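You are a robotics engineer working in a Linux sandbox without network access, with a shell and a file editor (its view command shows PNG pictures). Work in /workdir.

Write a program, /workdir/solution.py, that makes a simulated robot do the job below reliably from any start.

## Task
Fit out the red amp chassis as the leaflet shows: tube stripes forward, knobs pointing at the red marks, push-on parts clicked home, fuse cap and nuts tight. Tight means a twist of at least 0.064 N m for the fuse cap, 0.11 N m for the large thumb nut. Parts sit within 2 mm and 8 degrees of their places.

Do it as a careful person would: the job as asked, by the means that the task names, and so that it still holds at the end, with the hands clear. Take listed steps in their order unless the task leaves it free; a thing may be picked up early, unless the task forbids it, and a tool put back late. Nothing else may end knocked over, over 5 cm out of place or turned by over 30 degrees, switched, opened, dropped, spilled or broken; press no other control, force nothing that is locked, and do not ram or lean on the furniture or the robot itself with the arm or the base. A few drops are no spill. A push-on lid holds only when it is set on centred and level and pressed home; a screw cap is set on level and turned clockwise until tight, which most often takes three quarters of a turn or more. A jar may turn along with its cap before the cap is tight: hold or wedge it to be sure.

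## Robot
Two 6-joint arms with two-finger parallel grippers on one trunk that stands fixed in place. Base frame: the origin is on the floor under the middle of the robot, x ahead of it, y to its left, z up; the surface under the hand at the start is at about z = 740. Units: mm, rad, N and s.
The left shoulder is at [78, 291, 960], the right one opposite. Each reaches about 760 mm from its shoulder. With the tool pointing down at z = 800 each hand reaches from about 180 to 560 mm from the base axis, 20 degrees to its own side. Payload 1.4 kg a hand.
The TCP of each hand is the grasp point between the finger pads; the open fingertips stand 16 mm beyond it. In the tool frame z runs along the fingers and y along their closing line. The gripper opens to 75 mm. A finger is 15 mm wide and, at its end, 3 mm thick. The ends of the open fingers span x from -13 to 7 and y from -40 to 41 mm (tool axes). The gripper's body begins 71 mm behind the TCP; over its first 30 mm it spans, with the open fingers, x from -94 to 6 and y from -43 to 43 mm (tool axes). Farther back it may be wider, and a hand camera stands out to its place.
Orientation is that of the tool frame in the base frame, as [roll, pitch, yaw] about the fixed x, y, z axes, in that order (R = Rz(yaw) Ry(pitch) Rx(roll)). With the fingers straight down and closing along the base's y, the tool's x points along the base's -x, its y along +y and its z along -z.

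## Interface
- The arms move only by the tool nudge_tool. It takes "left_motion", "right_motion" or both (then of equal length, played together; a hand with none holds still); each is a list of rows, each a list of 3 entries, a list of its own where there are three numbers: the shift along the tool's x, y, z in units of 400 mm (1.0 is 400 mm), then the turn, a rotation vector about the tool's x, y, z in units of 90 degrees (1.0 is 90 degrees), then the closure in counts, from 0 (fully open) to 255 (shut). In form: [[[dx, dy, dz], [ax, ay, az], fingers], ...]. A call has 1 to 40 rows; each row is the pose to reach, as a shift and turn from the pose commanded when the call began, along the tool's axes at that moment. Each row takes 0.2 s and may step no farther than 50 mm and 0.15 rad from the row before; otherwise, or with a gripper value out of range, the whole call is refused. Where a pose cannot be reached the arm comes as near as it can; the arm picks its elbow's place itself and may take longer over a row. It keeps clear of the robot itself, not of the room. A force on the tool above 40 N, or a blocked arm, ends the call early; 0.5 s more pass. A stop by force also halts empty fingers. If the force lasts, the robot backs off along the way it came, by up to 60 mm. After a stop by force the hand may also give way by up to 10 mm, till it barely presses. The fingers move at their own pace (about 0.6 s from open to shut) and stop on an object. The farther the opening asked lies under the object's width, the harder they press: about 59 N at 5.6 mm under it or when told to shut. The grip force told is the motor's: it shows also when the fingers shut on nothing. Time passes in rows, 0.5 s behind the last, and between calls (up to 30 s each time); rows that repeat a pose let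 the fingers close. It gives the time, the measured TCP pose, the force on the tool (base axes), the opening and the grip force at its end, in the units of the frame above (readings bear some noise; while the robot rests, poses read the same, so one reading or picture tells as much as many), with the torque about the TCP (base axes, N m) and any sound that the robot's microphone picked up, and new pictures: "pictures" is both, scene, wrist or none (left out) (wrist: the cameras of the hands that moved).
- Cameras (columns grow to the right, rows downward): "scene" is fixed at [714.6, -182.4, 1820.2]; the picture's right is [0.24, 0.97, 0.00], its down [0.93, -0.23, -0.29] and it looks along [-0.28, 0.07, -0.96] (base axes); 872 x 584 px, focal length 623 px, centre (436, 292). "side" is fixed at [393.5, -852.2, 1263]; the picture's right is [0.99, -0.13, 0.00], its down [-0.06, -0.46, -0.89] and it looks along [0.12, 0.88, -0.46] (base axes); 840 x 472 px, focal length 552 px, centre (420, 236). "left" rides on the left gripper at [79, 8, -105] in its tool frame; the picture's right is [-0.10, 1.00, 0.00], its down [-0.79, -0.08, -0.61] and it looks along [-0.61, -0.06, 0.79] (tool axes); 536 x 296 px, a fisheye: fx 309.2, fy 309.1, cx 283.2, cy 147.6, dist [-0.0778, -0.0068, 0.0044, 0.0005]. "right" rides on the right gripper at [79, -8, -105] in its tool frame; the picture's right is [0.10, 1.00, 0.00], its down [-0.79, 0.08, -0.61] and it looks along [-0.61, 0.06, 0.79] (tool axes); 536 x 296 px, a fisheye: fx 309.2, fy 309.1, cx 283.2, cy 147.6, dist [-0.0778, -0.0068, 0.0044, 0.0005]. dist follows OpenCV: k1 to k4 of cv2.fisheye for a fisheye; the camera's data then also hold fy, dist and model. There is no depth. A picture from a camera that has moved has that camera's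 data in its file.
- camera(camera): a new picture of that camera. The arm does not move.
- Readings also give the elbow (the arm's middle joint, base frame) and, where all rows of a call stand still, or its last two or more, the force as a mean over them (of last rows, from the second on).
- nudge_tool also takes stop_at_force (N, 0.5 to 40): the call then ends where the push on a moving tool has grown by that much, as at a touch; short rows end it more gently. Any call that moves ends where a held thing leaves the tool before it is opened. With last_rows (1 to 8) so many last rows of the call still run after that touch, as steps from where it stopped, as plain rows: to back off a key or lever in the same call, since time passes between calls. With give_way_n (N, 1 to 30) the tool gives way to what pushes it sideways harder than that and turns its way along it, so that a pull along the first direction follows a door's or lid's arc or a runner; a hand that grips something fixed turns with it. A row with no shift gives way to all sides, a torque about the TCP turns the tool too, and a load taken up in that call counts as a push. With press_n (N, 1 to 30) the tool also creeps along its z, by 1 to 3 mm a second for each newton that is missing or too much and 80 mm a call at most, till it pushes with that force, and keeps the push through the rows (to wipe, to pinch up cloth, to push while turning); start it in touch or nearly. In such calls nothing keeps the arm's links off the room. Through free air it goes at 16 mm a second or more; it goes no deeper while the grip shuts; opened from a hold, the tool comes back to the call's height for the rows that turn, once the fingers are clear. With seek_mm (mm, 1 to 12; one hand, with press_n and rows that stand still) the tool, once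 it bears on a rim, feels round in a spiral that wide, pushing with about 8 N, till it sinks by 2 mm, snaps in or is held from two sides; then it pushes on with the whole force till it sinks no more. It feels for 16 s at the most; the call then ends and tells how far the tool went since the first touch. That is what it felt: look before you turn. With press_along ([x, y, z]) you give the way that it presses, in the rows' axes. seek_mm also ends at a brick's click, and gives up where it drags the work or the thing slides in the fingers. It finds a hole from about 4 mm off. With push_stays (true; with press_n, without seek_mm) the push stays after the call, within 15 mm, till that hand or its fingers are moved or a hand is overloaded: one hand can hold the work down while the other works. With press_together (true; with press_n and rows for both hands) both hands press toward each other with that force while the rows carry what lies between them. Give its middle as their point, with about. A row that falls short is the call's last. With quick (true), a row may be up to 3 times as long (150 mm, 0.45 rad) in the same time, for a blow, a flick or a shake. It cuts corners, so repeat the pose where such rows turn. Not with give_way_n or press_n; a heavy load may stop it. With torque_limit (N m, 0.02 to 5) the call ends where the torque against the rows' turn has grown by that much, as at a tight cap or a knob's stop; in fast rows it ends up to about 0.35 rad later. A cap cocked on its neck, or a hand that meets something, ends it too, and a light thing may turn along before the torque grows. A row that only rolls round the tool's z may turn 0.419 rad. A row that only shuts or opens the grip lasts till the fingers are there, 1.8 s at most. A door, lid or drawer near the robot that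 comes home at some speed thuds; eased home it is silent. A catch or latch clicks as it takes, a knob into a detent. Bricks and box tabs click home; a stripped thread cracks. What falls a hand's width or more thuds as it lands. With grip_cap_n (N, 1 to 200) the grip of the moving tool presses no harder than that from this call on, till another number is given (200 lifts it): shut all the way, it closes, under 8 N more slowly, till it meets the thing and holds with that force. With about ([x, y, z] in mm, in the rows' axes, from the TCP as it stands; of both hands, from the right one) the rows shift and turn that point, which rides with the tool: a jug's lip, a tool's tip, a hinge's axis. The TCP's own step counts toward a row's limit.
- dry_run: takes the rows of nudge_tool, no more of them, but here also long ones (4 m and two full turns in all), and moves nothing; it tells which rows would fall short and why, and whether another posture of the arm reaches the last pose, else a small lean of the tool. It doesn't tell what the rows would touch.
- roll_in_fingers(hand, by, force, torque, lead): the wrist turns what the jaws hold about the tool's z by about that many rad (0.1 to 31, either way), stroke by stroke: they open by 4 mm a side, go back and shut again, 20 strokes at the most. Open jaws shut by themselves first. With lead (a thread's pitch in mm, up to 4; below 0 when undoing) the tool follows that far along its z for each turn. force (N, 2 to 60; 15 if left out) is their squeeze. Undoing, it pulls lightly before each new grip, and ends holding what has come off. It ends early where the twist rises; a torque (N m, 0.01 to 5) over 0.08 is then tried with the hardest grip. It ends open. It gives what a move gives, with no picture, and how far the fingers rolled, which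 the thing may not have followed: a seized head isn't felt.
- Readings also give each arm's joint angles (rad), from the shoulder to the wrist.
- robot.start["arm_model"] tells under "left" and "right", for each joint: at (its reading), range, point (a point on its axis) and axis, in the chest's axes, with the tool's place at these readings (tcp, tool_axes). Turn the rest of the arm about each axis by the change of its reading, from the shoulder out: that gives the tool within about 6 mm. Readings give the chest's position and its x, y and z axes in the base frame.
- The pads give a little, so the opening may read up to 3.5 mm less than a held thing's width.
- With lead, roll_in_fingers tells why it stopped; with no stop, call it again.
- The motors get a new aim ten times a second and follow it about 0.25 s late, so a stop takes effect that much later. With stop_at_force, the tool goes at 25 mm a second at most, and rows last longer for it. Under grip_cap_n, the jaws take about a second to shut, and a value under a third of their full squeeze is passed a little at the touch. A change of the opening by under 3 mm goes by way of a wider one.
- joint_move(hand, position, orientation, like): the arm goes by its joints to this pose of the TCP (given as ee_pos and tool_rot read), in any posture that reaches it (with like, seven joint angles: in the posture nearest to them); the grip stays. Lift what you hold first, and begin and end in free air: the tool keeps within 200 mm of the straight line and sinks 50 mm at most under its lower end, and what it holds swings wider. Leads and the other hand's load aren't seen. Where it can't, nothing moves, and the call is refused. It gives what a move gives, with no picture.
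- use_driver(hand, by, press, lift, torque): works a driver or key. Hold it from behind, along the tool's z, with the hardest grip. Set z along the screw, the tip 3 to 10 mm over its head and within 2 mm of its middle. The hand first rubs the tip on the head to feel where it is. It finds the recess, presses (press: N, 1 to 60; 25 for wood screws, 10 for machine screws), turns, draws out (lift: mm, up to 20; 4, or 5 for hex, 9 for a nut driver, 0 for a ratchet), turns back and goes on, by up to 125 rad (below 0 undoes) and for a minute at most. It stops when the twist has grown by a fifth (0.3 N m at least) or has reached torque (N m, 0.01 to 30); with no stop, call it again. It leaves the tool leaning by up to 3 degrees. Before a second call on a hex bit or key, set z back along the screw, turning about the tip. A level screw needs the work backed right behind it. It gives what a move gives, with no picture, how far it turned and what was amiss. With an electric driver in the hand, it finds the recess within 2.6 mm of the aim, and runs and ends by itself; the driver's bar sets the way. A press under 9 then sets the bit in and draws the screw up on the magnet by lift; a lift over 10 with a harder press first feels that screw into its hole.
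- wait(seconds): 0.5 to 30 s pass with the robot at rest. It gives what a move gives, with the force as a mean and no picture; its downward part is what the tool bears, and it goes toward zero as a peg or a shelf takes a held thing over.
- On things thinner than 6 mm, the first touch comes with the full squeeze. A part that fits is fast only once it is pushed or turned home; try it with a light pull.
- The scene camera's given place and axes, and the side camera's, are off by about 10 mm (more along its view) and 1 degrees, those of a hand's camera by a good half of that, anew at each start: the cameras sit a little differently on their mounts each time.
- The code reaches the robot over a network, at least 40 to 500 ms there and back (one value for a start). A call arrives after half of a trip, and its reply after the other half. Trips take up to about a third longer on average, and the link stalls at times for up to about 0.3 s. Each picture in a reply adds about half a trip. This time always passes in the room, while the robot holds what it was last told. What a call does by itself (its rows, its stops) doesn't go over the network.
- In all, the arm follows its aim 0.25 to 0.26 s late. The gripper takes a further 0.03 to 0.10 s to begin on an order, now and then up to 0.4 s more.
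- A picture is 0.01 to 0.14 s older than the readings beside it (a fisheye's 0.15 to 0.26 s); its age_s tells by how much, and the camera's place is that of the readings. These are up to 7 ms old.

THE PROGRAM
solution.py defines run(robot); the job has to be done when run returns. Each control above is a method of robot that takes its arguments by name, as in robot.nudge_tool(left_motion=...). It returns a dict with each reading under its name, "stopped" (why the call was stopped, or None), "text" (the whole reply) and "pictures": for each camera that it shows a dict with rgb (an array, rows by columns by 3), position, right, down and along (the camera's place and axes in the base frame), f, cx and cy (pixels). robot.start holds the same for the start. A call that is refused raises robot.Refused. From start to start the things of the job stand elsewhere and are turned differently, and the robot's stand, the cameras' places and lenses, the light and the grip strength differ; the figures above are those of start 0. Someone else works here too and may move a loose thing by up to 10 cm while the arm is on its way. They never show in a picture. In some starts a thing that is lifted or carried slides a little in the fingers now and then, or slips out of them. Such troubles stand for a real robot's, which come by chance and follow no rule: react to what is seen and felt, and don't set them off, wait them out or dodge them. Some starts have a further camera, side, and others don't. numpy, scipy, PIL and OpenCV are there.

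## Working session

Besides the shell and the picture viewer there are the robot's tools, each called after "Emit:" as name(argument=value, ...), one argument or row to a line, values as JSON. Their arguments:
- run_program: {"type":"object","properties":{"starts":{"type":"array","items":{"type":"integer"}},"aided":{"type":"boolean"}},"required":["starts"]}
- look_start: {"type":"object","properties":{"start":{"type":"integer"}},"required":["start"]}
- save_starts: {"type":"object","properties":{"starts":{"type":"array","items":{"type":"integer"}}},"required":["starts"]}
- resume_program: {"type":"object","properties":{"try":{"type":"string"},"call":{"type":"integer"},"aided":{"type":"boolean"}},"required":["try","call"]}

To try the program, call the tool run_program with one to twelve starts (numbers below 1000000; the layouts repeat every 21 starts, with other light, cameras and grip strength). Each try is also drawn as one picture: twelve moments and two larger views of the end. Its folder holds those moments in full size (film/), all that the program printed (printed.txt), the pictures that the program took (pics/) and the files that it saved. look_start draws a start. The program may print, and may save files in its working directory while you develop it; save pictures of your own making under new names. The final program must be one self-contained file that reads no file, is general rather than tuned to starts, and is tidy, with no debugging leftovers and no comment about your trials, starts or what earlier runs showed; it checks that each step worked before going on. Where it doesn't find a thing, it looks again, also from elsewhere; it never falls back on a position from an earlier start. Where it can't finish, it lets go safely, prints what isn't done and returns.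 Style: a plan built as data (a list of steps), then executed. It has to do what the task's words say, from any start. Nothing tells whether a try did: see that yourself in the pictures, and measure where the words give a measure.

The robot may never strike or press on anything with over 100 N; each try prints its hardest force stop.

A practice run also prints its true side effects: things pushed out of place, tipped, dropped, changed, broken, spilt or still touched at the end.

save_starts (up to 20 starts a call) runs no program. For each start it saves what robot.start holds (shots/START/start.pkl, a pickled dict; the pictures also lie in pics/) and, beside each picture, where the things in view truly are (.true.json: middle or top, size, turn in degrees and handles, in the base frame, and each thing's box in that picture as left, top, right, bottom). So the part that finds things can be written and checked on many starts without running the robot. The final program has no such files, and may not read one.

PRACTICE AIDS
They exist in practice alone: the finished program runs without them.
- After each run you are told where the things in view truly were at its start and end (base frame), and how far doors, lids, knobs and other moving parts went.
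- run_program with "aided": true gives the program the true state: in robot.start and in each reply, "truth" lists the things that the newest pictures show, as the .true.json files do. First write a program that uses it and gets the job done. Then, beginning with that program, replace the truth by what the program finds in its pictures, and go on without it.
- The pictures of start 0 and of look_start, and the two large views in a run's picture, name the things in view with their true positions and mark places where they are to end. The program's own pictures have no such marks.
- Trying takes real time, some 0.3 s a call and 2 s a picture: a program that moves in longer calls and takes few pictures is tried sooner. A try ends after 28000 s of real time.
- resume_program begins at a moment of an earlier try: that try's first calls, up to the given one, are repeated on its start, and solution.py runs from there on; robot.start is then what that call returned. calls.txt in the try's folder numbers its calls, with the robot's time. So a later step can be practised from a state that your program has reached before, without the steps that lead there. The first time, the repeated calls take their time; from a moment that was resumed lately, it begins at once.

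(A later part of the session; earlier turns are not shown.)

View /workdir/v/fin.png

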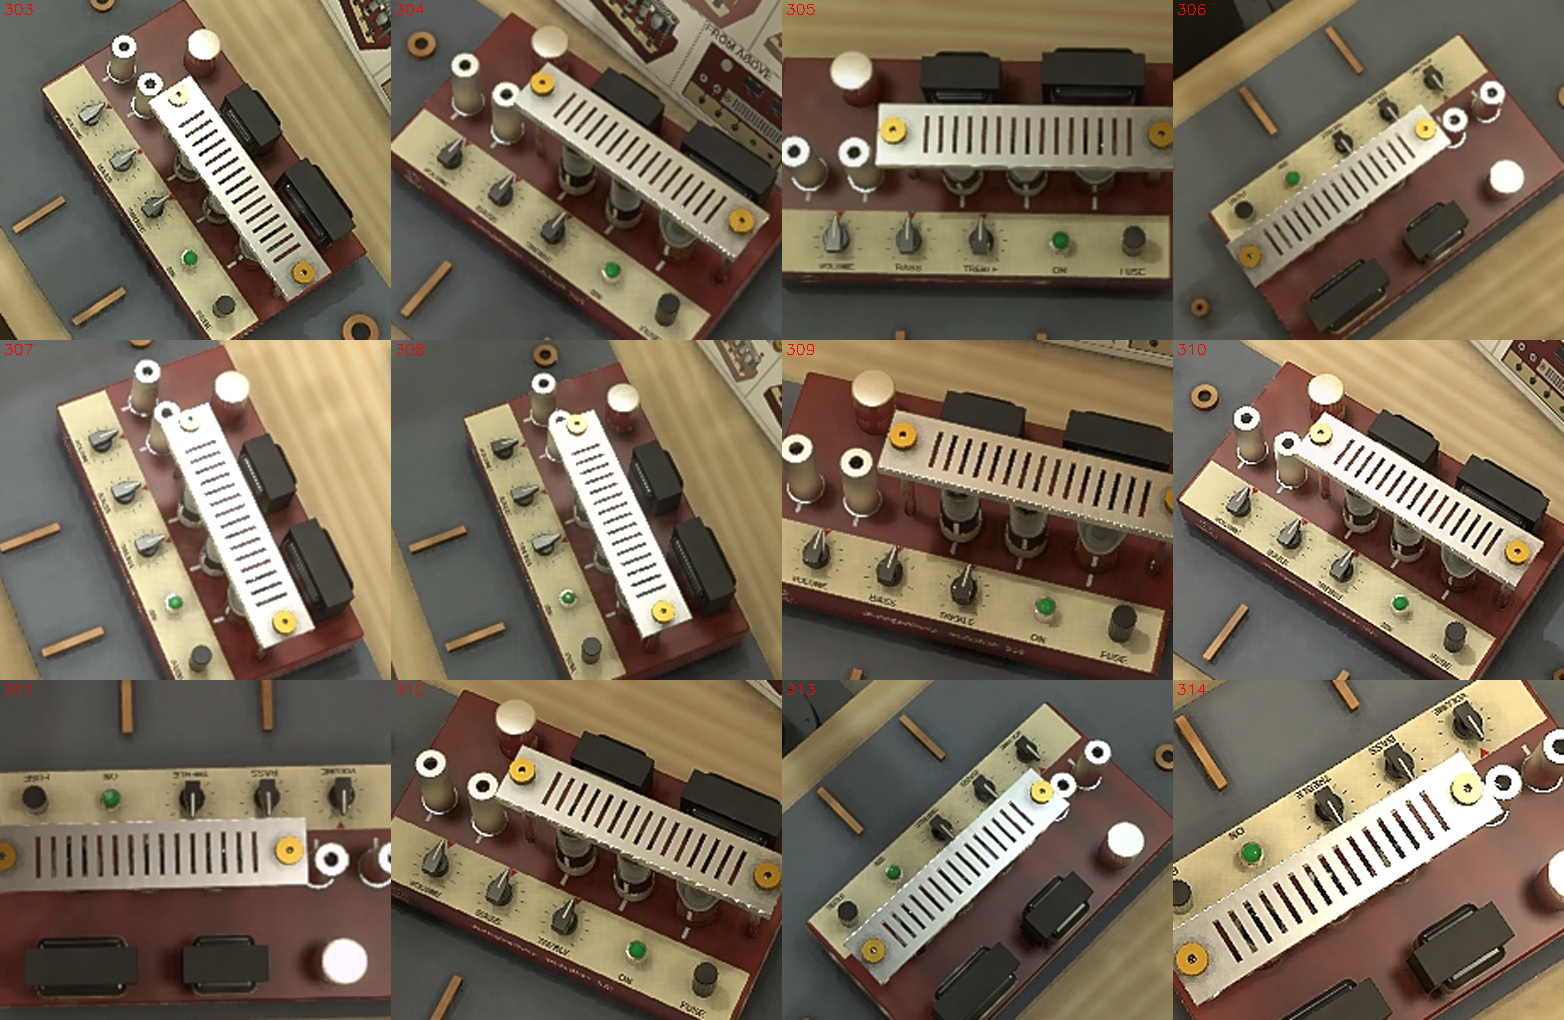

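```bash
cd /workdir && awk '/==== step 5/,/==== step 6/' runs/027_start304/trace.txt | grep -v "  pic\|near " | cut -c1-230 | head -40; grep -n -B3 -A3 "passed its limit" runs/027_start304/moves.txt | cut -c1-200
```

```text
 441 1094s ==== step 5 first power tube
 445 1108s     refined find power tube[ 121.9 -271.5  782.6] t0 y-156 p0.21/0.04 | true-est [-0.9  0.5  0.4] t0 y-99
 447 1113s     refined find power tube[ 122.  -271.3  782.8] t0 y-156 p0.21/0.04 | true-est [-1.   0.3  0.2] t0 y-99
 449 1116s     refined find power tube[ 122.  -271.3  782.8] t0 y-156 p0.22/0.04 | true-est [-1.   0.3  0.2] t0 y-99
 449 1116s inspected power tube[ 123.2 -270.4  782.5] t0 y11 -> power tube[ 122.  -271.3  782.8] t0 y-156 p0.22/0.04 | true-est [-1.   0.3  0.2] t0 y-99 score 129
 449 1116s plan pick right cost 4.9 final True width 29 tool pitch 20 to [ -25.  -310.   751.4] t0 grasp at [ 0.   5.6 57.8] pick pitch 20
 452 1126s    !! pick/settle/shake [] stopped in row 6 (right hand): the force on the tool passed its limit at 40 N (the readings are from after the stop); the commanded pose is now the measured one 
 452 1126s ## first power tube: stopped in row 6 (right hand): the force on the tool passed its limit at 40 N (the readings are from after the stop); the commanded pose is now the measured one
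 459 1145s     refined find power tube[  71.9 -279.6  764.6] t92 y163 p0.99/0.99 | true-est [ 0.1  0.6 -0.6] t92 y160
 459 1145s inspected power tube[ 122.  -271.3  782.8] t0 y-156 -> power tube[  71.9 -279.6  764.6] t92 y163 p0.99/0.99 | true-est [ 0.1  0.6 -0.6] t92 y160 score 44
 459 1145s plan pick right cost 7.4 final False width 32 FETCH grasp at [-5.5  0.8 26.6] pick pitch 26
 463 1157s    settled pick 0.3deg [ 0.3 -1.   0.1]
 464 1157s     refined fit power tube[  71.8 -279.5  764.6] t92 y161 p1.00/1.00 | true-est [ 0.2  0.5 -0.6] t92 y160
 465 1160s    slid pick [-1.  -1.5 -1.5]
 468 1168s    settled pick 0.2deg [-0.2  0.4  1.4]
 469 1170s    shut 45 N open 30.9
 470 1172s plan carry right cost 20.2 final False width 32 tool pitch 27 to [ -93.8 -398.2  757.2] t92
 473 1183s    settled hover 0.2deg [-0.7 -0.9 -1.2]
 474 1183s    held power tube[-114.9 -434.2  781.9] t92 y-120 p0.99/0.55 | true-est [-0.1  0.2 -1.9] t92 y-122 open 30.9
 477 1192s    settled set_down 0.2deg [ 0.6 -0.6  0.6]
 478 1194s    slid set_down [ 0.1  0.6 -0.3]
 479 1196s    slid set_down [-0.2  0.7 -0.3]
 480 1198s    slid set_down [-0.1  0.9 -5.4]
 483 1203s    slid let_go [-0.   1.2 -0.6]
 487 1212s     refined find power tube[-116.6 -436.2  756.1] t92 y-120 p1.00/1.00 | true-est [ 0.6  1.2 -1.1] t93 y-122
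 487 1212s inspected power tube[-115.4 -435.4  755.7] t92 y-120 -> power tube[-116.6 -436.2  756.1] t92 y-120 p1.00/1.00 | true-est [ 0.6  1.2 -1.1] t93 y-122 score 47
 487 1212s plan pick right cost 7.2 final False width 29 tool pitch 60 to [ -25.  -310.   751.4] t0 grasp at [-5.5  0.  49.6] pick pitch 32
 491 1224s    settled pick 0.4deg [-1.3 -0.5 -0.7]
 492 1224s     refined fit power tube[-115.3 -436.9  756.5] t92 y-121 p1.00/1.00 | true-est [-0.7  1.9 -1.5] t93 y-122
 493 1227s    slid pick [-0.  -1.2 -0.9]
 496 1235s    settled pick 0.5deg [-0.3 -0.1 -0.8]
 497 1237s    shut 45 N open 27.7
 498 1239s plan carry right cost 7.2 final False width 29 tool pitch 60 to [ -25.  -310.   751.4] t0
 501 1253s    settled hover 0.3deg [-1.8 -0.  -2.4]
 502 1253s    held power tube[ -23.2 -309.8  821.6] t0 y0 p0.99/0.55 | true-est [-3.8  0.8  0.4] t1 y5 open 27.7
 503 1255s    shut 45 N open 27.7
 504 1256s    slid insert [-0.9 -0.6 -1.5]
 506 1262s    settled insert 0.2deg [ 0.5  0.1 -0.2]
 508 1264s    slid probe [-0.1  0.5 -0.5]
 509 1267s    height dip 3.69 xy [-1.5  0.1] aim [-0.  0.  4.]
334-448 1116 r go_to_best/go/follow rows6 pos[606.8, -268.3, 823.3] F[-3.4, 0.0, 0.3] T[0.0, -0.03, 0.02] open74.9 grip0  
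335-450 1118 r pick/go/open_to rows1 pos[607.2, -267.9, 823.8] F[2.5, 0.7, -0.7] T[0.01, 0.05, 0.04] open40.8 grip0  
336-451 1124 r pick/go/follow rows22 pos[623.4, -270.1, 847.9] F[7.0, 1.6, -1.3] T[0.05, 0.02, -0.03] open40.8 grip0  
337:452 1126 r pick/settle/shake rows9 pos[625.7, -270.3, 836.5] F[8.4, 3.3, -0.4] T[0.0, 0.07, -0.01] open40.8 grip0  stopped in row 6 (right hand): the force on the tool passed its limit at 40 N (th
338-453 1134 r go_to_best/go/follow rows36 pos[589.9, -271.3, 857.5] F[-1.8, -1.1, 0.2] T[0.0, 0.02, 0.02] open40.8 grip0  
339-454 1136 r go_to_best/go/open_to rows1 pos[590.8, -271.1, 857.5] F[-1.4, -0.3, -0.2] T[0.01, 0.01, 0.01] open75.1 grip0  
340-456 1140 r go_to_best/go/follow rows13 pos[591.9, -344.3, 877.4] F[4.7, -0.2, 0.7] T[-0.04, 0.02, -0.02] open75.1 grip0  
```

```bash
cd /workdir && awk '/==== step 13/,/==== step 14/' runs/027_start305/trace.txt | grep -v "near " | cut -c1-200 | head -70
```

```text
 736 1531s ==== step 13 guard
 739 1534s   pic 160 right inspect/look_closely moved 0.1deg 1.9mm hand [ 1.2 -1.2  0.7] chassis [0.1 0.1] 0.0
 741 1540s   pic 161 right inspect/look_closely moved 0.3deg 2.1mm hand [ 2.5 -0.6  0.8] chassis [0.  0.1] 0.0
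 741 1540s     refined find guard[-166.7    0.1  766.9] t0 y-180 | true-est [-0.3 -0.1 -0.9] t0 y0
 741 1540s inspected guard[-166.    -0.5  766.5] t0 y-180 -> guard[-166.7    0.1  766.9] t0 y-180 | true-est [-0.3 -0.1 -0.9] t0 y0 score 230
 741 1540s plan pick right cost 10.2 final False width 48 tool pitch 10 to [-167.    0.  761.] t0 grasp at [ 0.   2.9 13.1] pick pitch 10
 745 1552s    settled pick 0.3deg [-0.6  0.3  0.4]
 746 1552s   pic 162 right fit/pick moved 0.2deg 1.5mm hand [0.5 0.1 1.6] chassis [-0.   0.2] 0.0
 746 1552s     refined fit guard[-167.1   -0.5  766.9] t0 y-180 | true-est [ 0.1  0.5 -0.9] t0 y0
 747 1554s    slid pick [-0.1  0.8  0.3]
 749 1558s    settled pick 0.1deg [ 0.2 -0.5 -0.4]
 750 1560s    shut 60 N open 47.6
 751 1561s plan carry right cost 10.6 final False width 48 tool pitch 10 to [-167.    0.  761.] t0
 756 1573s ## guard: the hand is held off its place
 757 1574s plan carry right cost 12.2 final False width 48 tool pitch 10 to [-167.    0.  761.] t0
 762 1585s ## guard: the hand is held off its place
 763 1586s plan carry right cost 15.4 final False width 48 tool pitch 10 to [-167.    0.  761.] t0
 768 1607s    settled hover 0.7deg [-3.9  0.6 -1. ]
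 769 1607s   pic 163 right fit/hover moved 0.3deg 0.9mm hand [ 0.7 -0.4  1.3] chassis [-0.1  0.2] 0.0
 769 1607s    held guard[-163.1   -0.9  792.3] t1 y30 | true-est [ 1.1 -1.1  0.7] t10 y-150 open 47.3
 773 1615s ## guard: the hand is held off its place
 774 1617s plan carry right cost 16.6 final False width 48 tool pitch 10 to [-167.    0.  761.] t0
 779 1637s    settled hover 1.2deg [-4.4  1.   0.6]
 780 1637s   pic 164 right fit/hover moved 0.4deg 2.6mm hand [0.2 0.4 2. ] chassis [-0.   0.2] -0.0
 780 1637s    held guard[-162.6   -1.3  790.6] t1 y-150 | true-est [0.6 0.3 2.4] t10 y30 open 47.7
 784 1646s ## guard: the hand is held off its place
 785 1647s plan carry right cost 18.9 final False width 48 tool pitch 10 to [-167.    0.  761.] t0
 788 1654s    settled hover 0.2deg [0.4 0.1 0.5]
 789 1654s   pic 165 right fit/hover moved 0.2deg 1.0mm hand [-0.1  0.3  1.1] chassis [-0.   0.2] 0.0
 789 1654s    held guard[-167.4   -0.2  790.6] t0 y180 | true-est [0.4 0.2 1.4] t12 y0 open 47.7
 791 1659s    settled set_down 0.1deg [ 0.1 -0.  -0.7]
 792 1661s    slid set_down [-0.5 -0.6 -2.1]
 793 1662s    slid set_down [-2.9 -2.7 -8.1]
 796 1666s    slid let_go [-1.9 -1.3 -3.7]
 797 1666s   pic 166 right fit/set_down moved 0.3deg 1.2mm hand [-0.8  0.7 -0.2] chassis [-0.   0.2] 0.0
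 800 1672s   pic 167 right inspect/look_closely moved 0.2deg 1.9mm hand [ 2.1 -0.1  0.7] chassis [-0.1  0.2] 0.0
 800 1672s     refined find guard[-164.5    1.2  767. ] t0 y180 | true-est [ 0.5 -0.2 -1. ] t0 y0
 800 1672s inspected guard[-164.6    2.9  766.5] t0 y180 -> guard[-164.5    1.2  767. ] t0 y180 | true-est [ 0.5 -0.2 -1. ] t0 y0 score 182
 800 1672s plan pick left cost 11.7 final False width 48 tool pitch 10 to [-167.    0.  761.] t0 grasp at [-0.  -0.1 13.6] pick pitch 10
 804 1689s    settled pick 0.2deg [ 1.6 -0.9 -0.7]
 805 1689s   pic 168 left fit/pick moved 0.2deg 1.6mm hand [ 0.1  0.5 -1.8] chassis [0.  0.2] 0.0
 805 1689s     refined fit guard[-164.9    1.6  767.1] t0 y180 | true-est [ 0.9 -0.6 -1.1] t0 y0
 806 1691s    slid pick [ 0.9 -0.1 -1.4]
 809 1698s    settled pick 0.3deg [-0.3  0.8  0.9]
 810 1700s    shut 60 N open 47.7
 811 1701s plan carry left cost 11.5 final False width 48 tool pitch 10 to [-167.    0.  761.] t0
 816 1712s ## guard: the hand is held off its place
 817 1713s plan carry left cost 14.1 final False width 48 tool pitch 10 to [-167.    0.  761.] t0
 822 1724s ## guard: the hand is held off its place
 823 1725s plan carry left cost 16.2 final False width 48 tool pitch 10 to [-167.    0.  761.] t0
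 826 1734s    settled hover 0.3deg [ 0.  -0.8  0.5]
 827 1734s   pic 169 left fit/hover moved 0.3deg 1.6mm hand [-0.6  1.3 -1.1] chassis [0.1 0.2] 0.0
 827 1734s    held guard[-167.2    0.9  791.1] t0 y165 | true-est [ 0.2  1.1 -2.1] t1 y-15 open 47.7
 829 1739s    settled set_down 0.3deg [-0.2  0.2 -0.1]
 830 1741s    slid set_down [ 0.1  1.  -1.4]
 831 1742s    slid set_down [-0.6  0.8 -1.9]
 832 1743s    slid set_down [ 0.   0.7 -4.4]
 835 1747s    slid let_go [-1.  -0.4 -1.3]
 836 1747s   pic 170 left fit/set_down moved 0.3deg 2.2mm hand [ 0.7  0.5 -0.7] chassis [0.2 0.1] 0.0
 839 1752s   pic 171 left inspect/look_closely moved 0.3deg 1.2mm hand [-0.1  1.6 -1. ] chassis [0.1 0.1] 0.0
 839 1752s     refined find guard[-166.3   -0.9  767.3] t0 y165 | true-est [ 0.3 -0.1 -1.3] t0 y-15
 839 1752s inspected guard[-167.4   -0.7  766.5] t0 y165 -> guard[-166.3   -0.9  767.3] t0 y165 | true-est [ 0.3 -0.1 -1.3] t0 y-15 score 172
 839 1752s plan pick left cost 10.3 final False width 48 tool pitch 0 to [-167.    0.  761.] t0 grasp at [ 0.   1.5 13.5] pick pitch 0
 842 1762s    settled pick 0.3deg [ 0.3 -0.7  1. ]
 843 1762s   pic 172 left fit/pick moved 0.3deg 1.6mm hand [-0.6  1.3 -1. ] chassis [0.2 0.1] 0.0
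 843 1762s     refined fit guard[-166.2   -1.4  767.2] t0 y165 | true-est [ 0.2  0.4 -1.2] t0 y-15
 844 1763s    slid pick [-0.1  0.2  0.6]
 847 1771s    settled pick 0.3deg [-0.8  0.4 -0.5]
 848 1772s    shut 60 N open 47.4
 849 1773s plan carry left cost 9.6 final False width 48 tool pitch 0 to [-167.    0.  761.] t0
```

```bash
cd /workdir && for s in 303 304 305 306 307 308 309 310 311 312 313 314; do grep -H "!!" runs/027_start$s/trace.txt | grep -v "torque grew\|\['heard: snap'\]  $\|\['heard: click'\]  $" | sed 's/runs.027_start//; s/.trace.txt//' | cut -c1-170; done
```

```text
303: 155  344s    !! release/let_go/open_to ['heard: pop']  
303: 171  376s    !! lifts/rise/follow ['heard: pop']  
303: 301  629s    !! hover/go/follow [] stopped in row 11 (right hand): the held thing left the tool; the commanded pose is now the measured one 
303: 626 1275s    !! release/let_go/open_to ['heard: pop']  
303: 642 1313s    !! lifts/rise/follow ['heard: pop']  
304: 452 1126s    !! pick/settle/shake [] stopped in row 6 (right hand): the force on the tool passed its limit at 40 N (the readings are from after the stop); the comman
305: 344  714s    !! click/release/relax ['heard: pop']  
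306:  98  203s    !! click/release/relax ['heard: pop']  
306: 444  893s    !! release/let_go/open_to ['heard: pop']  
306: 464  941s    !! lifts/rise/follow ['heard: pop']  
306: 480  964s    !! click/release/relax ['heard: pop']  
306: 499 1007s    !! lifts/rise/follow ['heard: pop']  
308: 120  306s    !! click/release/relax ['heard: pop']  
308: 428  971s    !! fit/click/push_home ['heard: pop']  
309: 182  411s    !! lifts/rise/follow ['heard: pop']  
311: 516 1021s    !! fit/click/push_home ['heard: pop']  
311: 532 1041s    !! release/let_go/open_to ['heard: pop']  
312: 426  968s    !! release/let_go/open_to ['heard: pop']  
312: 445 1009s    !! lifts/rise/follow ['heard: pop']  
312: 479 1075s    !! lifts/rise/follow ['heard: pop']  
314: 120  260s    !! click/release/relax ['heard: pop']  
314: 467  951s    !! lifts/rise/follow ['heard: pop']  
314: 504 1018s    !! lifts/rise/follow ['heard: pop']  
314: 584 1179s    !! fit/pick/shut ['heard: pop']  
314: 622 1250s    !! lifts/rise/follow ['heard: pop']  
314: 658 1311s    !! lifts/rise/follow ['heard: pop']  
314: 850 1687s    !! release/let_go/open_to ['heard: pop']  
314: 871 1738s    !! lifts/rise/follow ['heard: pop']  
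```

```bash
cd /workdir && awk '/==== step 5/,/==== step 7/' runs/027_start314/trace.txt | grep "refined check\|##\|plan\|held\|!!\|====\|refined fit" | cut -c1-170 | head -80
```

```text
 349  708s ==== step 5 first power tube
 358  736s plan pick right cost 0.4 final True width 29 tool pitch 0 to [ -25.  -310.   751.4] t0 grasp at [-4.3 -1.2 56. ] pick pitch 0
 362  747s     refined fit power tube[  95.  -208.4  792.2] t0 y-109 p0.18/0.04 | true-est [-0.   1.4 -0.2] t0 y149
 368  759s plan carry right cost 0.0 final True width 29 tool pitch 0 to [ -25.  -310.   751.4] t0
 371  768s    held power tube[ -24.9 -311.   818.1] t0 y5 p0.18/0.04 | true-est [-0.1  1.  -1.1] t1 y-101 open 27.2
 391  804s plan pick right cost 0.0 final True width 29 tool pitch 0 to [ -25.  -310.   751.4] t0 grasp at [-4.5  0.  56. ] pick pitch 0
 395  814s     refined fit power tube[ -27.6 -311.1  794.2] t0 y-96 p0.56/0.45 | true-est [-0.4  2.1 -0.2] t0 y-101
 399  821s plan carry right cost 0.0 final True width 29 tool pitch 0 to [ -25.  -310.   751.4] t0
 402  829s    held power tube[ -26.2 -310.5  818. ] t0 y5 p0.56/0.42 | true-est [-0.8  1.5 -1. ] t0 y1 open 27.5
 418  849s plan pick right cost 1.2 final True width 29 tool pitch 40 to [ -9.8   7.9 806.5] t0 grasp at [-0.4 -0.8 54. ] pick pitch 40
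 422  859s     refined fit power tube[ -25.7 -309.8  793.5] t0 y2 p1.00/1.00 | true-est [-1.3 -0.2  0.5] t0 y1
 428  871s plan carry right cost 1.2 final True width 29 tool pitch 40 to [ -9.8   7.9 806.5] t0
 432  882s    held power tube[ -8.8   8.3 878.5] t0 y-0 p0.99/0.89 | true-est [-2.2 -1.3  0.5] t0 y-1 open 27.2
 444  901s    !! click/push_home/press ['heard: snap']  
 452  911s     refined fit power tube[-10.7   7.5 850.8] t0 y-6 p0.98/0.98 | true-est [ 0.7  0.5 -1.8] t0 y-1
 454  915s     refined fit power tube[-11.2   7.4 853.9] t1 y-6 p0.98/0.98 | true-est [ 1.2  0.6 -4.9] t0 y-1
 456  919s     refined fit power tube[-10.4   6.3 852.5] t1 y-6 p0.98/0.98 | true-est [ 0.4  1.7 -3.5] t0 y-1
 456  919s ## first power tube: it does not sit as the leaflet shows
 456  919s plan pick left cost 0.0 final True width 29 tool pitch 0 to [-10.    8.2 806.5] t0 grasp at [ 1.6  1.6 54. ] pick pitch 1
 461  939s     refined fit power tube[ -9.9   8.2 852.2] t1 y-7 p0.98/0.98 | true-est [-0.1 -0.2 -3.2] t0 y-1
 467  951s    !! lifts/rise/follow ['heard: pop']  
 467  951s plan carry left cost 0.0 final True width 29 tool pitch 0 to [-10.    8.2 806.5] t0
 470  954s    held power tube[ -9.5   9.  875.7] t0 y-0 p0.97/0.87 | true-est [-2.5 -1.  -4.7] t0 y6 open 27.8
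 482  973s    !! click/push_home/press ['heard: snap']  
 490  987s     refined fit power tube[-10.4   7.5 850.8] t0 y6 p0.99/0.99 | true-est [ 0.4  0.5 -1.8] t0 y7
 492  991s     refined fit power tube[-10.2   8.1 851.4] t1 y6 p0.99/0.99 | true-est [ 0.2 -0.1 -2.4] t0 y7
 494  997s     refined fit power tube[-10.5   9.  853.3] t1 y7 p1.00/0.99 | true-est [ 0.5 -1.  -4.3] t0 y7
 494  997s ## first power tube: it does not sit as the leaflet shows
 494  997s plan pick left cost 0.0 final True width 29 tool pitch 0 to [ -9.9   8.3 806.5] t0 grasp at [ 3.2  3.2 56. ] pick pitch 1
 498 1006s     refined fit power tube[ -9.4   8.4 853. ] t1 y6 p1.00/0.99 | true-est [-0.6 -0.4 -4. ] t0 y7
 504 1018s    !! lifts/rise/follow ['heard: pop']  
 504 1018s plan carry left cost 0.0 final True width 29 tool pitch 0 to [ -9.9   8.3 806.5] t0
 508 1024s    held power tube[ -8.4   7.6 880.7] t0 y0 p0.99/0.89 | true-est [-1.6 -0.6 -5.7] t1 y1 open 27.6
 520 1045s    !! click/slide/follow ['heard: snap']  
 528 1058s     refined fit power tube[-10.2   7.8 850.6] t0 y-0 p0.99/0.99 | true-est [ 0.2  0.2 -1.6] t0 y1
 528 1058s ==== step 6 second power tube
 536 1080s plan pick right cost 0.3 final True width 29 tool pitch 20 to [ -9.8 -45.7 806.5] t0 grasp at [-1.4 -2.5 54.7] pick pitch 20
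 540 1090s     refined fit power tube[  50.1 -309.5  795.5] t0 y1 p1.00/1.00 | true-est [-0.1 -0.5 -1.5] t0 y0
 546 1102s plan carry right cost 0.3 final True width 29 tool pitch 20 to [ -9.9 -45.8 806.5] t0
 549 1110s    held power tube[-10.6 -47.2 876.1] t0 y-0 p0.99/0.92 | true-est [-1.4 -1.8 -2.1] t0 y-1 open 27.3
 562 1132s    !! click/push_home/press ['heard: snap']  
 570 1142s     refined fit power tube[-10.5 -46.4 851.1] t0 y-6 p0.99/0.99 | true-est [ 0.5  0.4 -2.1] t0 y-1
 572 1147s     refined fit power tube[-10.4 -45.8 852.9] t0 y-6 p0.99/0.99 | true-est [ 0.4 -0.2 -3.9] t0 y-1
 574 1152s     refined fit power tube[-11.1 -46.  853.6] t1 y-6 p1.00/1.00 | true-est [ 1.1  0.  -4.6] t0 y-1
 574 1152s ## second power tube: it does not sit as the leaflet shows
 574 1152s plan pick left cost 0.3 final True width 29 tool pitch 20 to [-10.  -45.8 806.5] t0 grasp at [-1.9  3.3 63.9] pick pitch 20
 579 1168s     refined fit power tube[-10.5 -43.7 853.6] t0 y-6 p1.00/1.00 | true-est [ 0.5 -2.3 -4.6] t0 y-1
 584 1179s    !! fit/pick/shut ['heard: pop']  
 585 1180s plan carry left cost 0.3 final True width 29 tool pitch 20 to [ -9.9 -45.8 806.5] t0
 588 1184s    held power tube[-10.2 -45.1 877.3] t0 y-0 p0.99/0.89 | true-est [ 0.2 -0.9 -6.3] t1 y5 open 27.8
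 600 1204s    !! click/slide/follow ['heard: snap']  
 608 1214s     refined fit power tube[-10.  -45.2 852.8] t1 y6 p0.99/0.99 | true-est [ 0.  -0.8 -3.8] t0 y5
 610 1218s     refined fit power tube[-10.  -46.  854.6] t0 y6 p0.99/0.99 | true-est [-0.   0.  -5.6] t0 y5
 612 1224s     refined fit power tube[-11.2 -45.4 854.2] t0 y6 p1.00/1.00 | true-est [ 1.2 -0.6 -5.2] t0 y5
 612 1224s ## second power tube: it does not sit as the leaflet shows
 612 1224s plan pick right cost 0.3 final True width 29 tool pitch 20 to [ -9.8 -45.9 806.5] t0 grasp at [-1.4 -2.5 54.7] pick pitch 20
 617 1240s     refined fit power tube[-10.8 -48.  854. ] t0 y6 p1.00/1.00 | true-est [ 0.8  2.  -5. ] t0 y5
 622 1250s    !! lifts/rise/follow ['heard: pop']  
 622 1250s plan carry right cost 0.3 final True width 29 tool pitch 20 to [ -9.9 -45.9 806.5] t0
 626 1254s    held power tube[-10.5 -46.2 879.1] t0 y0 p0.99/0.92 | true-est [ 0.5  2.2 -5.1] t0 y-1 open 27.2
 636 1272s    !! click/slide/follow ['heard: snap']  
 644 1282s     refined fit power tube[-10.6 -46.4 851.3] t0 y-6 p0.99/0.99 | true-est [ 0.6  0.4 -2.3] t0 y-1
 646 1286s     refined fit power tube[-10.4 -45.9 852.2] t0 y-6 p0.99/0.99 | true-est [ 0.4 -0.1 -3.2] t0 y-1
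 648 1291s     refined fit power tube[-11.2 -45.8 853.4] t1 y-3 p1.00/1.00 | true-est [ 1.2 -0.2 -4.4] t0 y-1
 648 1291s ## second power tube: it does not sit as the leaflet shows
 648 1291s plan pick right cost 0.3 final True width 29 tool pitch 20 to [-10.  -45.8 806.5] t0 grasp at [-1.9 -3.3 63.9] pick pitch 19
 652 1299s     refined fit power tube[-10.7 -46.8 853.4] t1 y-2 p1.00/1.00 | true-est [ 0.7  0.8 -4.4] t0 y-1
 658 1311s    !! lifts/rise/follow ['heard: pop']  
 658 1311s plan carry right cost 0.3 final True width 29 tool pitch 20 to [-10.  -45.8 806.5] t0
 661 1315s    held power tube[-10.8 -45.8 878.5] t0 y-0 p0.99/0.95 | true-est [-0.2  1.8 -4.5] t1 y1 open 27.0
 669 1328s    !! click/slide/follow ['heard: snap']  
 677 1338s     refined fit power tube[-10.4 -46.5 851.2] t0 y-2 p0.99/0.99 | true-est [ 0.4  0.5 -2.2] t0 y1
 677 1338s ==== step 7 first knob
```

```bash
cd /workdir && for sn in 305:344 306:98 308:120 314:120 306:480 303:155 303:626 306:444 311:532 312:426 314:850; do s=${sn%:*}; n=${sn#*:}; echo "== $s"; awk -v n=$n '$1>=n-4 && $1<=n+3' runs/027_start$s/moves.txt | cut -c1-175; done
```

```text
== 305
340 710 r insert/probe/dip rows8 pos[547.8, 56.9, 886.5] F[1.0, 0.0, 0.6] T[-0.03, 0.03, 0.0] open27.2 grip40  
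341 711 r click/slide/follow rows2 pos[547.5, 56.6, 882.1] F[-3.3, -2.8, -0.1] T[-0.02, 0.04, 0.03] open27.2 grip40  
342 712 r click/push_home/press rows2 pos[547.5, 56.2, 878.8] F[-2.4, -2.2, 2.7] T[-0.16, 0.35, 0.01] open27.2 grip40 ['heard: snap'] 
343 713 r fit/click/push_home rows1 pos[547.9, 56.4, 880.4] F[-5.7, -4.3, -1.1] T[0.03, 0.03, 0.01] open27.2 grip40  
344 714 r click/release/relax rows1 pos[548.4, 56.6, 880.8] F[0.6, 0.4, 0.1] T[-0.07, 0.0, 0.03] open27.2 grip40 ['heard: pop'] 
345 714 r release/let_go/open_to rows1 pos[548.1, 56.3, 880.1] F[2.2, 1.4, -0.6] T[-0.04, 0.03, 0.02] open51.2 grip0 ['heard: snap'] 
346 716 r let_go/slide/follow rows4 pos[521.3, 31.1, 896.7] F[5.8, 4.6, 0.5] T[-0.02, 0.04, 0.0] open51.2 grip0  
== 306
94 198 l probe/slide/follow rows1 pos[498.7, 124.8, 858.8] F[7.6, -2.1, -0.1] T[-0.04, 0.08, -0.06] open19.3 grip42  
95 201 l insert/probe/dip rows8 pos[499.0, 126.9, 845.5] F[1.6, -0.3, 0.7] T[0.05, 0.06, -0.01] open19.3 grip43  
96 202 l click/slide/follow rows1 pos[499.2, 127.1, 842.2] F[1.8, -0.4, 0.7] T[-0.19, 0.13, -0.04] open19.3 grip43 ['heard: snap'] 
97 202 l fit/click/push_home rows1 pos[499.1, 127.1, 842.2] F[2.7, -0.4, 0.6] T[-0.13, 0.04, -0.09] open19.3 grip43  
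98 203 l click/release/relax rows1 pos[499.2, 127.5, 842.0] F[-1.2, 1.2, 0.2] T[-0.01, 0.01, -0.04] open19.3 grip43 ['heard: pop'] 
99 204 l release/let_go/open_to rows1 pos[499.2, 127.3, 842.1] F[-1.9, 0.7, 0.3] T[-0.04, -0.03, -0.01] open37.6 grip0  
100 206 l let_go/slide/follow rows5 pos[499.6, 128.2, 893.2] F[-0.9, -0.2, -1.5] T[-0.02, -0.05, 0.02] open37.6 grip0  
== 308
116 301 l insert/probe/dip rows8 pos[550.7, 186.6, 851.9] F[-0.3, -0.9, 1.4] T[0.01, 0.01, -0.01] open19.9 grip43  
117 302 l click/slide/follow rows1 pos[550.6, 185.9, 847.8] F[0.2, -0.5, 2.2] T[0.06, 0.03, 0.02] open19.9 grip43  
118 303 l click/push_home/press rows2 pos[550.5, 186.3, 845.4] F[-2.0, -1.1, 4.8] T[0.25, 0.08, -0.01] open19.7 grip42 ['heard: snap'] 
119 304 l fit/click/push_home rows1 pos[550.3, 185.4, 847.0] F[-1.0, -0.3, 1.7] T[0.02, 0.05, -0.07] open19.7 grip43  
120 306 l click/release/relax rows1 pos[550.8, 184.6, 847.3] F[-4.5, 0.6, 0.4] T[0.01, 0.04, 0.01] open19.7 grip42 ['heard: pop'] 
121 307 l release/let_go/open_to rows1 pos[552.3, 184.7, 847.5] F[-0.4, -0.7, 0.3] T[0.0, 0.03, 0.02] open42.8 grip0 ['heard: snap'] 
122 309 l let_go/slide/follow rows4 pos[553.9, 222.4, 858.8] F[1.8, 1.1, 0.5] T[0.01, 0.05, 0.01] open42.8 grip0  
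== 314
116 256 l insert/probe/dip rows8 pos[446.0, 126.6, 848.6] F[-0.4, 0.4, 0.8] T[-0.02, 0.02, 0.01] open19.4 grip39  
117 257 l click/slide/follow rows1 pos[446.0, 127.7, 846.5] F[0.8, 0.3, 1.1] T[0.03, 0.06, -0.01] open19.4 grip39  
118 258 l click/push_home/press rows2 pos[446.4, 128.4, 843.5] F[6.0, -1.3, 5.9] T[0.03, 0.08, 0.04] open19.4 grip39 ['heard: snap'] 
119 259 l fit/click/push_home rows1 pos[445.2, 127.8, 844.1] F[-3.8, 0.6, -1.4] T[-0.13, 0.1, -0.02] open19.4 grip39  
120 260 l click/release/relax rows1 pos[445.9, 127.5, 844.1] F[-1.1, 0.6, -0.1] T[0.02, -0.03, 0.01] open19.4 grip39 ['heard: pop'] 
121 261 l release/let_go/open_to rows1 pos[446.0, 127.4, 844.2] F[0.7, -0.2, 0.1] T[0.05, 0.01, 0.0] open43.4 grip0  
122 264 l let_go/slide/follow rows9 pos[445.4, 130.2, 944.2] F[-7.8, 2.8, -2.9] T[-0.01, -0.03, 0.02] open43.4 grip0  
== 306
476 960 l insert/probe/dip rows8 pos[501.1, 51.3, 871.4] F[-0.5, 0.3, -0.2] T[0.03, -0.01, -0.01] open27.2 grip41  
477 962 l click/slide/follow rows3 pos[501.2, 51.0, 867.2] F[0.5, -1.1, 2.9] T[-0.07, 0.13, -0.03] open27.2 grip41  
478 963 l click/push_home/press rows2 pos[500.9, 50.6, 865.2] F[2.0, -1.5, 6.1] T[0.05, 0.28, 0.24] open27.3 grip41 ['heard: snap'] 
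479 964 l fit/click/push_home rows1 pos[500.9, 50.8, 865.9] F[-5.4, 4.7, 1.3] T[0.02, 0.08, 0.15] open27.3 grip41  
480 964 l click/release/relax rows1 pos[501.6, 51.3, 866.5] F[0.0, 0.8, 0.0] T[0.01, 0.0, -0.02] open27.3 grip41 ['heard: pop'] 
481 965 l release/let_go/open_to rows1 pos[501.3, 50.9, 866.3] F[0.4, -0.5, 1.5] T[0.0, 0.01, -0.02] open48.0 grip0  
482 967 l let_go/slide/follow rows5 pos[472.0, 23.2, 897.8] F[-4.3, 6.3, -1.0] T[-0.04, 0.0, -0.01] open48.0 grip0  
== 303
151 340 l click/slide/follow rows1 pos[549.7, 131.6, 845.0] F[2.4, -1.2, 2.5] T[0.01, 0.03, -0.02] open19.4 grip41  
152 342 l click/push_home/press rows2 pos[549.3, 131.8, 843.4] F[0.6, -0.3, 5.3] T[-0.01, -0.22, -0.06] open19.4 grip41 ['heard: snap'] 
153 342 l fit/click/push_home rows1 pos[549.3, 130.5, 844.4] F[4.1, -1.1, 1.5] T[-0.11, -0.11, -0.12] open19.4 grip42  
154 343 l click/release/relax rows1 pos[549.3, 130.7, 844.2] F[-2.6, 0.7, -0.1] T[-0.04, -0.03, 0.03] open19.4 grip41  
155 344 l release/let_go/open_to rows1 pos[549.4, 131.0, 844.3] F[-3.1, 1.5, 0.1] T[0.04, -0.01, -0.01] open34.4 grip0 ['heard: pop'] 
156 346 l let_go/slide/follow rows5 pos[513.4, 121.8, 875.5] F[6.0, -1.9, 0.2] T[-0.02, -0.02, -0.04] open34.4 grip0  
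== 303
622 1271 l click/slide/follow rows2 pos[492.8, -10.8, 829.8] F[-3.2, 1.8, 1.1] T[0.0, -0.04, -0.02] open29.5 grip43  
623 1272 l click/push_home/press rows2 pos[492.8, -11.0, 828.4] F[0.7, -1.1, 5.7] T[0.09, 0.07, -0.03] open29.5 grip42 ['heard: snap'] 
624 1273 l fit/click/push_home rows1 pos[492.9, -11.2, 829.3] F[8.6, -5.8, 2.1] T[0.15, 0.14, 0.05] open29.5 grip42  
625 1274 l click/release/relax rows1 pos[492.4, -11.8, 828.8] F[-6.7, 4.1, 0.6] T[0.09, -0.01, 0.03] open29.5 grip42  
626 1275 l release/let_go/open_to rows1 pos[489.9, -11.8, 829.6] F[-1.9, 1.8, 0.7] T[0.02, 0.05, -0.01] open39.5 grip0 ['heard: pop'] 
627 1277 l let_go/slide/follow rows6 pos[490.2, -0.9, 887.8] F[-5.2, 3.8, -1.7] T[-0.03, -0.03, 0.03] open39.5 grip0  
629 1282 l go_to_best/go/follow rows18 pos[475.2, -22.2, 870.1] F[2.8, -2.5, -0.8] T[0.03, 0.06, -0.04] open39.5 grip0  
== 306
440 889 r click/push_home/press rows2 pos[496.7, 46.3, 862.6] F[-0.2, -0.1, 4.2] T[0.0, 0.02, 0.04] open27.6 grip44  
441 890 r click/push_home/press rows2 pos[497.0, 45.8, 860.5] F[-4.6, -2.7, 6.6] T[-0.07, 0.11, -0.08] open27.6 grip44 ['heard: snap'] 
442 891 r fit/click/push_home rows2 pos[498.2, 46.2, 862.6] F[-1.7, -1.4, 0.1] T[-0.01, 0.11, -0.03] open27.6 grip44  
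443 892 r click/release/relax rows1 pos[498.9, 45.1, 862.7] F[-2.2, -2.2, 0.6] T[-0.17, 0.31, -0.14] open27.6 grip43  
444 893 r release/let_go/open_to rows1 pos[498.5, 46.0, 861.8] F[0.7, 1.2, -0.4] T[-0.01, 0.05, -0.02] open39.7 grip0 ['heard: pop'] 
445 896 r let_go/slide/follow rows9 pos[500.7, 44.5, 954.4] F[-2.1, -1.3, -1.2] T[0.05, -0.02, 0.0] open39.7 grip0  
447 902 r go_to_best/go/follow rows25 pos[489.3, 18.1, 872.9] F[-2.1, -1.6, 0.4] T[-0.02, 0.05, -0.01] open39.7 grip0  
== 311
528 1037 l click/slide/follow rows2 pos[393.3, 142.5, 835.8] F[-0.2, 0.2, 2.0] T[0.03, 0.01, 0.01] open29.7 grip42  
529 1038 l click/push_home/press rows2 pos[392.8, 143.1, 834.0] F[-0.4, -0.2, 3.7] T[0.02, 0.12, 0.04] open29.7 grip41 ['heard: snap'] 
530 1039 l fit/click/push_home rows1 pos[392.9, 142.2, 835.1] F[-0.2, 0.9, -0.6] T[0.01, 0.01, -0.04] open29.7 grip41  
531 1040 l click/release/relax rows1 pos[393.1, 142.5, 834.9] F[-4.6, 0.6, 0.2] T[0.01, -0.05, 0.0] open29.7 grip41  
532 1041 l release/let_go/open_to rows1 pos[394.7, 141.8, 835.1] F[0.7, 0.9, 0.4] T[-0.02, 0.04, -0.02] open42.8 grip0 ['heard: pop'] 
533 1042 l let_go/slide/follow rows4 pos[387.8, 167.8, 865.6] F[-0.1, -0.9, -1.2] T[-0.01, 0.0, 0.0] open42.8 grip0  
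535 1046 l go_to_best/go/follow rows16 pos[381.3, 129.3, 871.4] F[0.7, 0.8, 0.0] T[0.03, 0.04, -0.01] open42.8 grip0  
== 312
422 963 r insert/probe/dip rows8 pos[497.3, -141.8, 883.8] F[2.6, 1.0, 4.1] T[-0.32, -0.02, -0.04] open26.4 grip42 ['heard: snap'] 
423 965 r click/slide/follow rows3 pos[496.7, -141.9, 883.1] F[3.9, 3.4, 7.9] T[-0.48, 0.2, -0.13] open26.4 grip43  
424 966 r fit/click/push_home rows1 pos[496.7, -141.9, 883.0] F[2.3, 1.1, 6.4] T[-0.38, 0.28, -0.16] open26.4 grip42  
425 967 r click/release/relax rows1 pos[496.5, -142.0, 884.3] F[4.7, 2.3, 1.0] T[-0.2, 0.1, -0.12] open26.4 grip42  
426 968 r release/let_go/open_to rows1 pos[495.7, -142.1, 881.9] F[1.9, 1.1, 0.2] T[-0.04, -0.02, -0.01] open51.0 grip0 ['heard: pop'] 
427 970 r let_go/slide/follow rows5 pos[488.2, -135.3, 930.4] F[-5.2, -1.4, -2.2] T[0.0, -0.07, 0.02] open51.0 grip0  
429 975 r go_to_best/go/follow rows15 pos[411.8, -175.4, 925.0] F[1.8, 1.3, 0.4] T[0.02, 0.04, -0.01] open51.0 grip0  
== 314
846 1683 r click_from_above/push_home/press rows2 pos[386.1, -26.8, 832.5] F[-0.1, -0.7, 4.3] T[0.06, 0.0, -0.02] open15.4 grip38  
847 1684 r click_from_above/push_home/press rows2 pos[385.0, -26.1, 831.2] F[-0.4, -1.6, 8.4] T[0.06, 0.0, 0.03] open15.4 grip37  
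848 1685 r fit/click_from_above/push_home rows1 pos[387.0, -27.5, 834.0] F[0.9, 1.8, -0.7] T[0.04, -0.03, 0.0] open15.4 grip37  
849 1686 r click_from_above/release/relax rows1 pos[386.0, -26.5, 833.8] F[0.6, 0.7, -0.7] T[-0.07, 0.08, -0.02] open15.4 grip38 ['heard: snap'] 
850 1687 r release/let_go/open_to rows1 pos[386.1, -26.5, 833.8] F[0.0, 0.4, -0.4] T[0.04, 0.0, 0.04] open36.3 grip0 ['heard: pop'] 
851 1688 r let_go/slide/follow rows4 pos[376.0, -20.7, 873.4] F[-0.2, -0.6, -1.2] T[-0.02, -0.01, 0.02] open36.3 grip0  
852 1692 r fit/click_from_above/shut rows3 pos[375.9, -19.7, 875.2] F[0.7, 0.1, -0.4] T[0.0, -0.02, 0.02] open0.0 grip44  
853 1693 r click_from_above/slide/follow rows3 pos[387.8, -27.3, 855.0] F[-1.4, 0.3, 0.7] T[0.0, 0.04, -0.02] open0.0 grip45  
```

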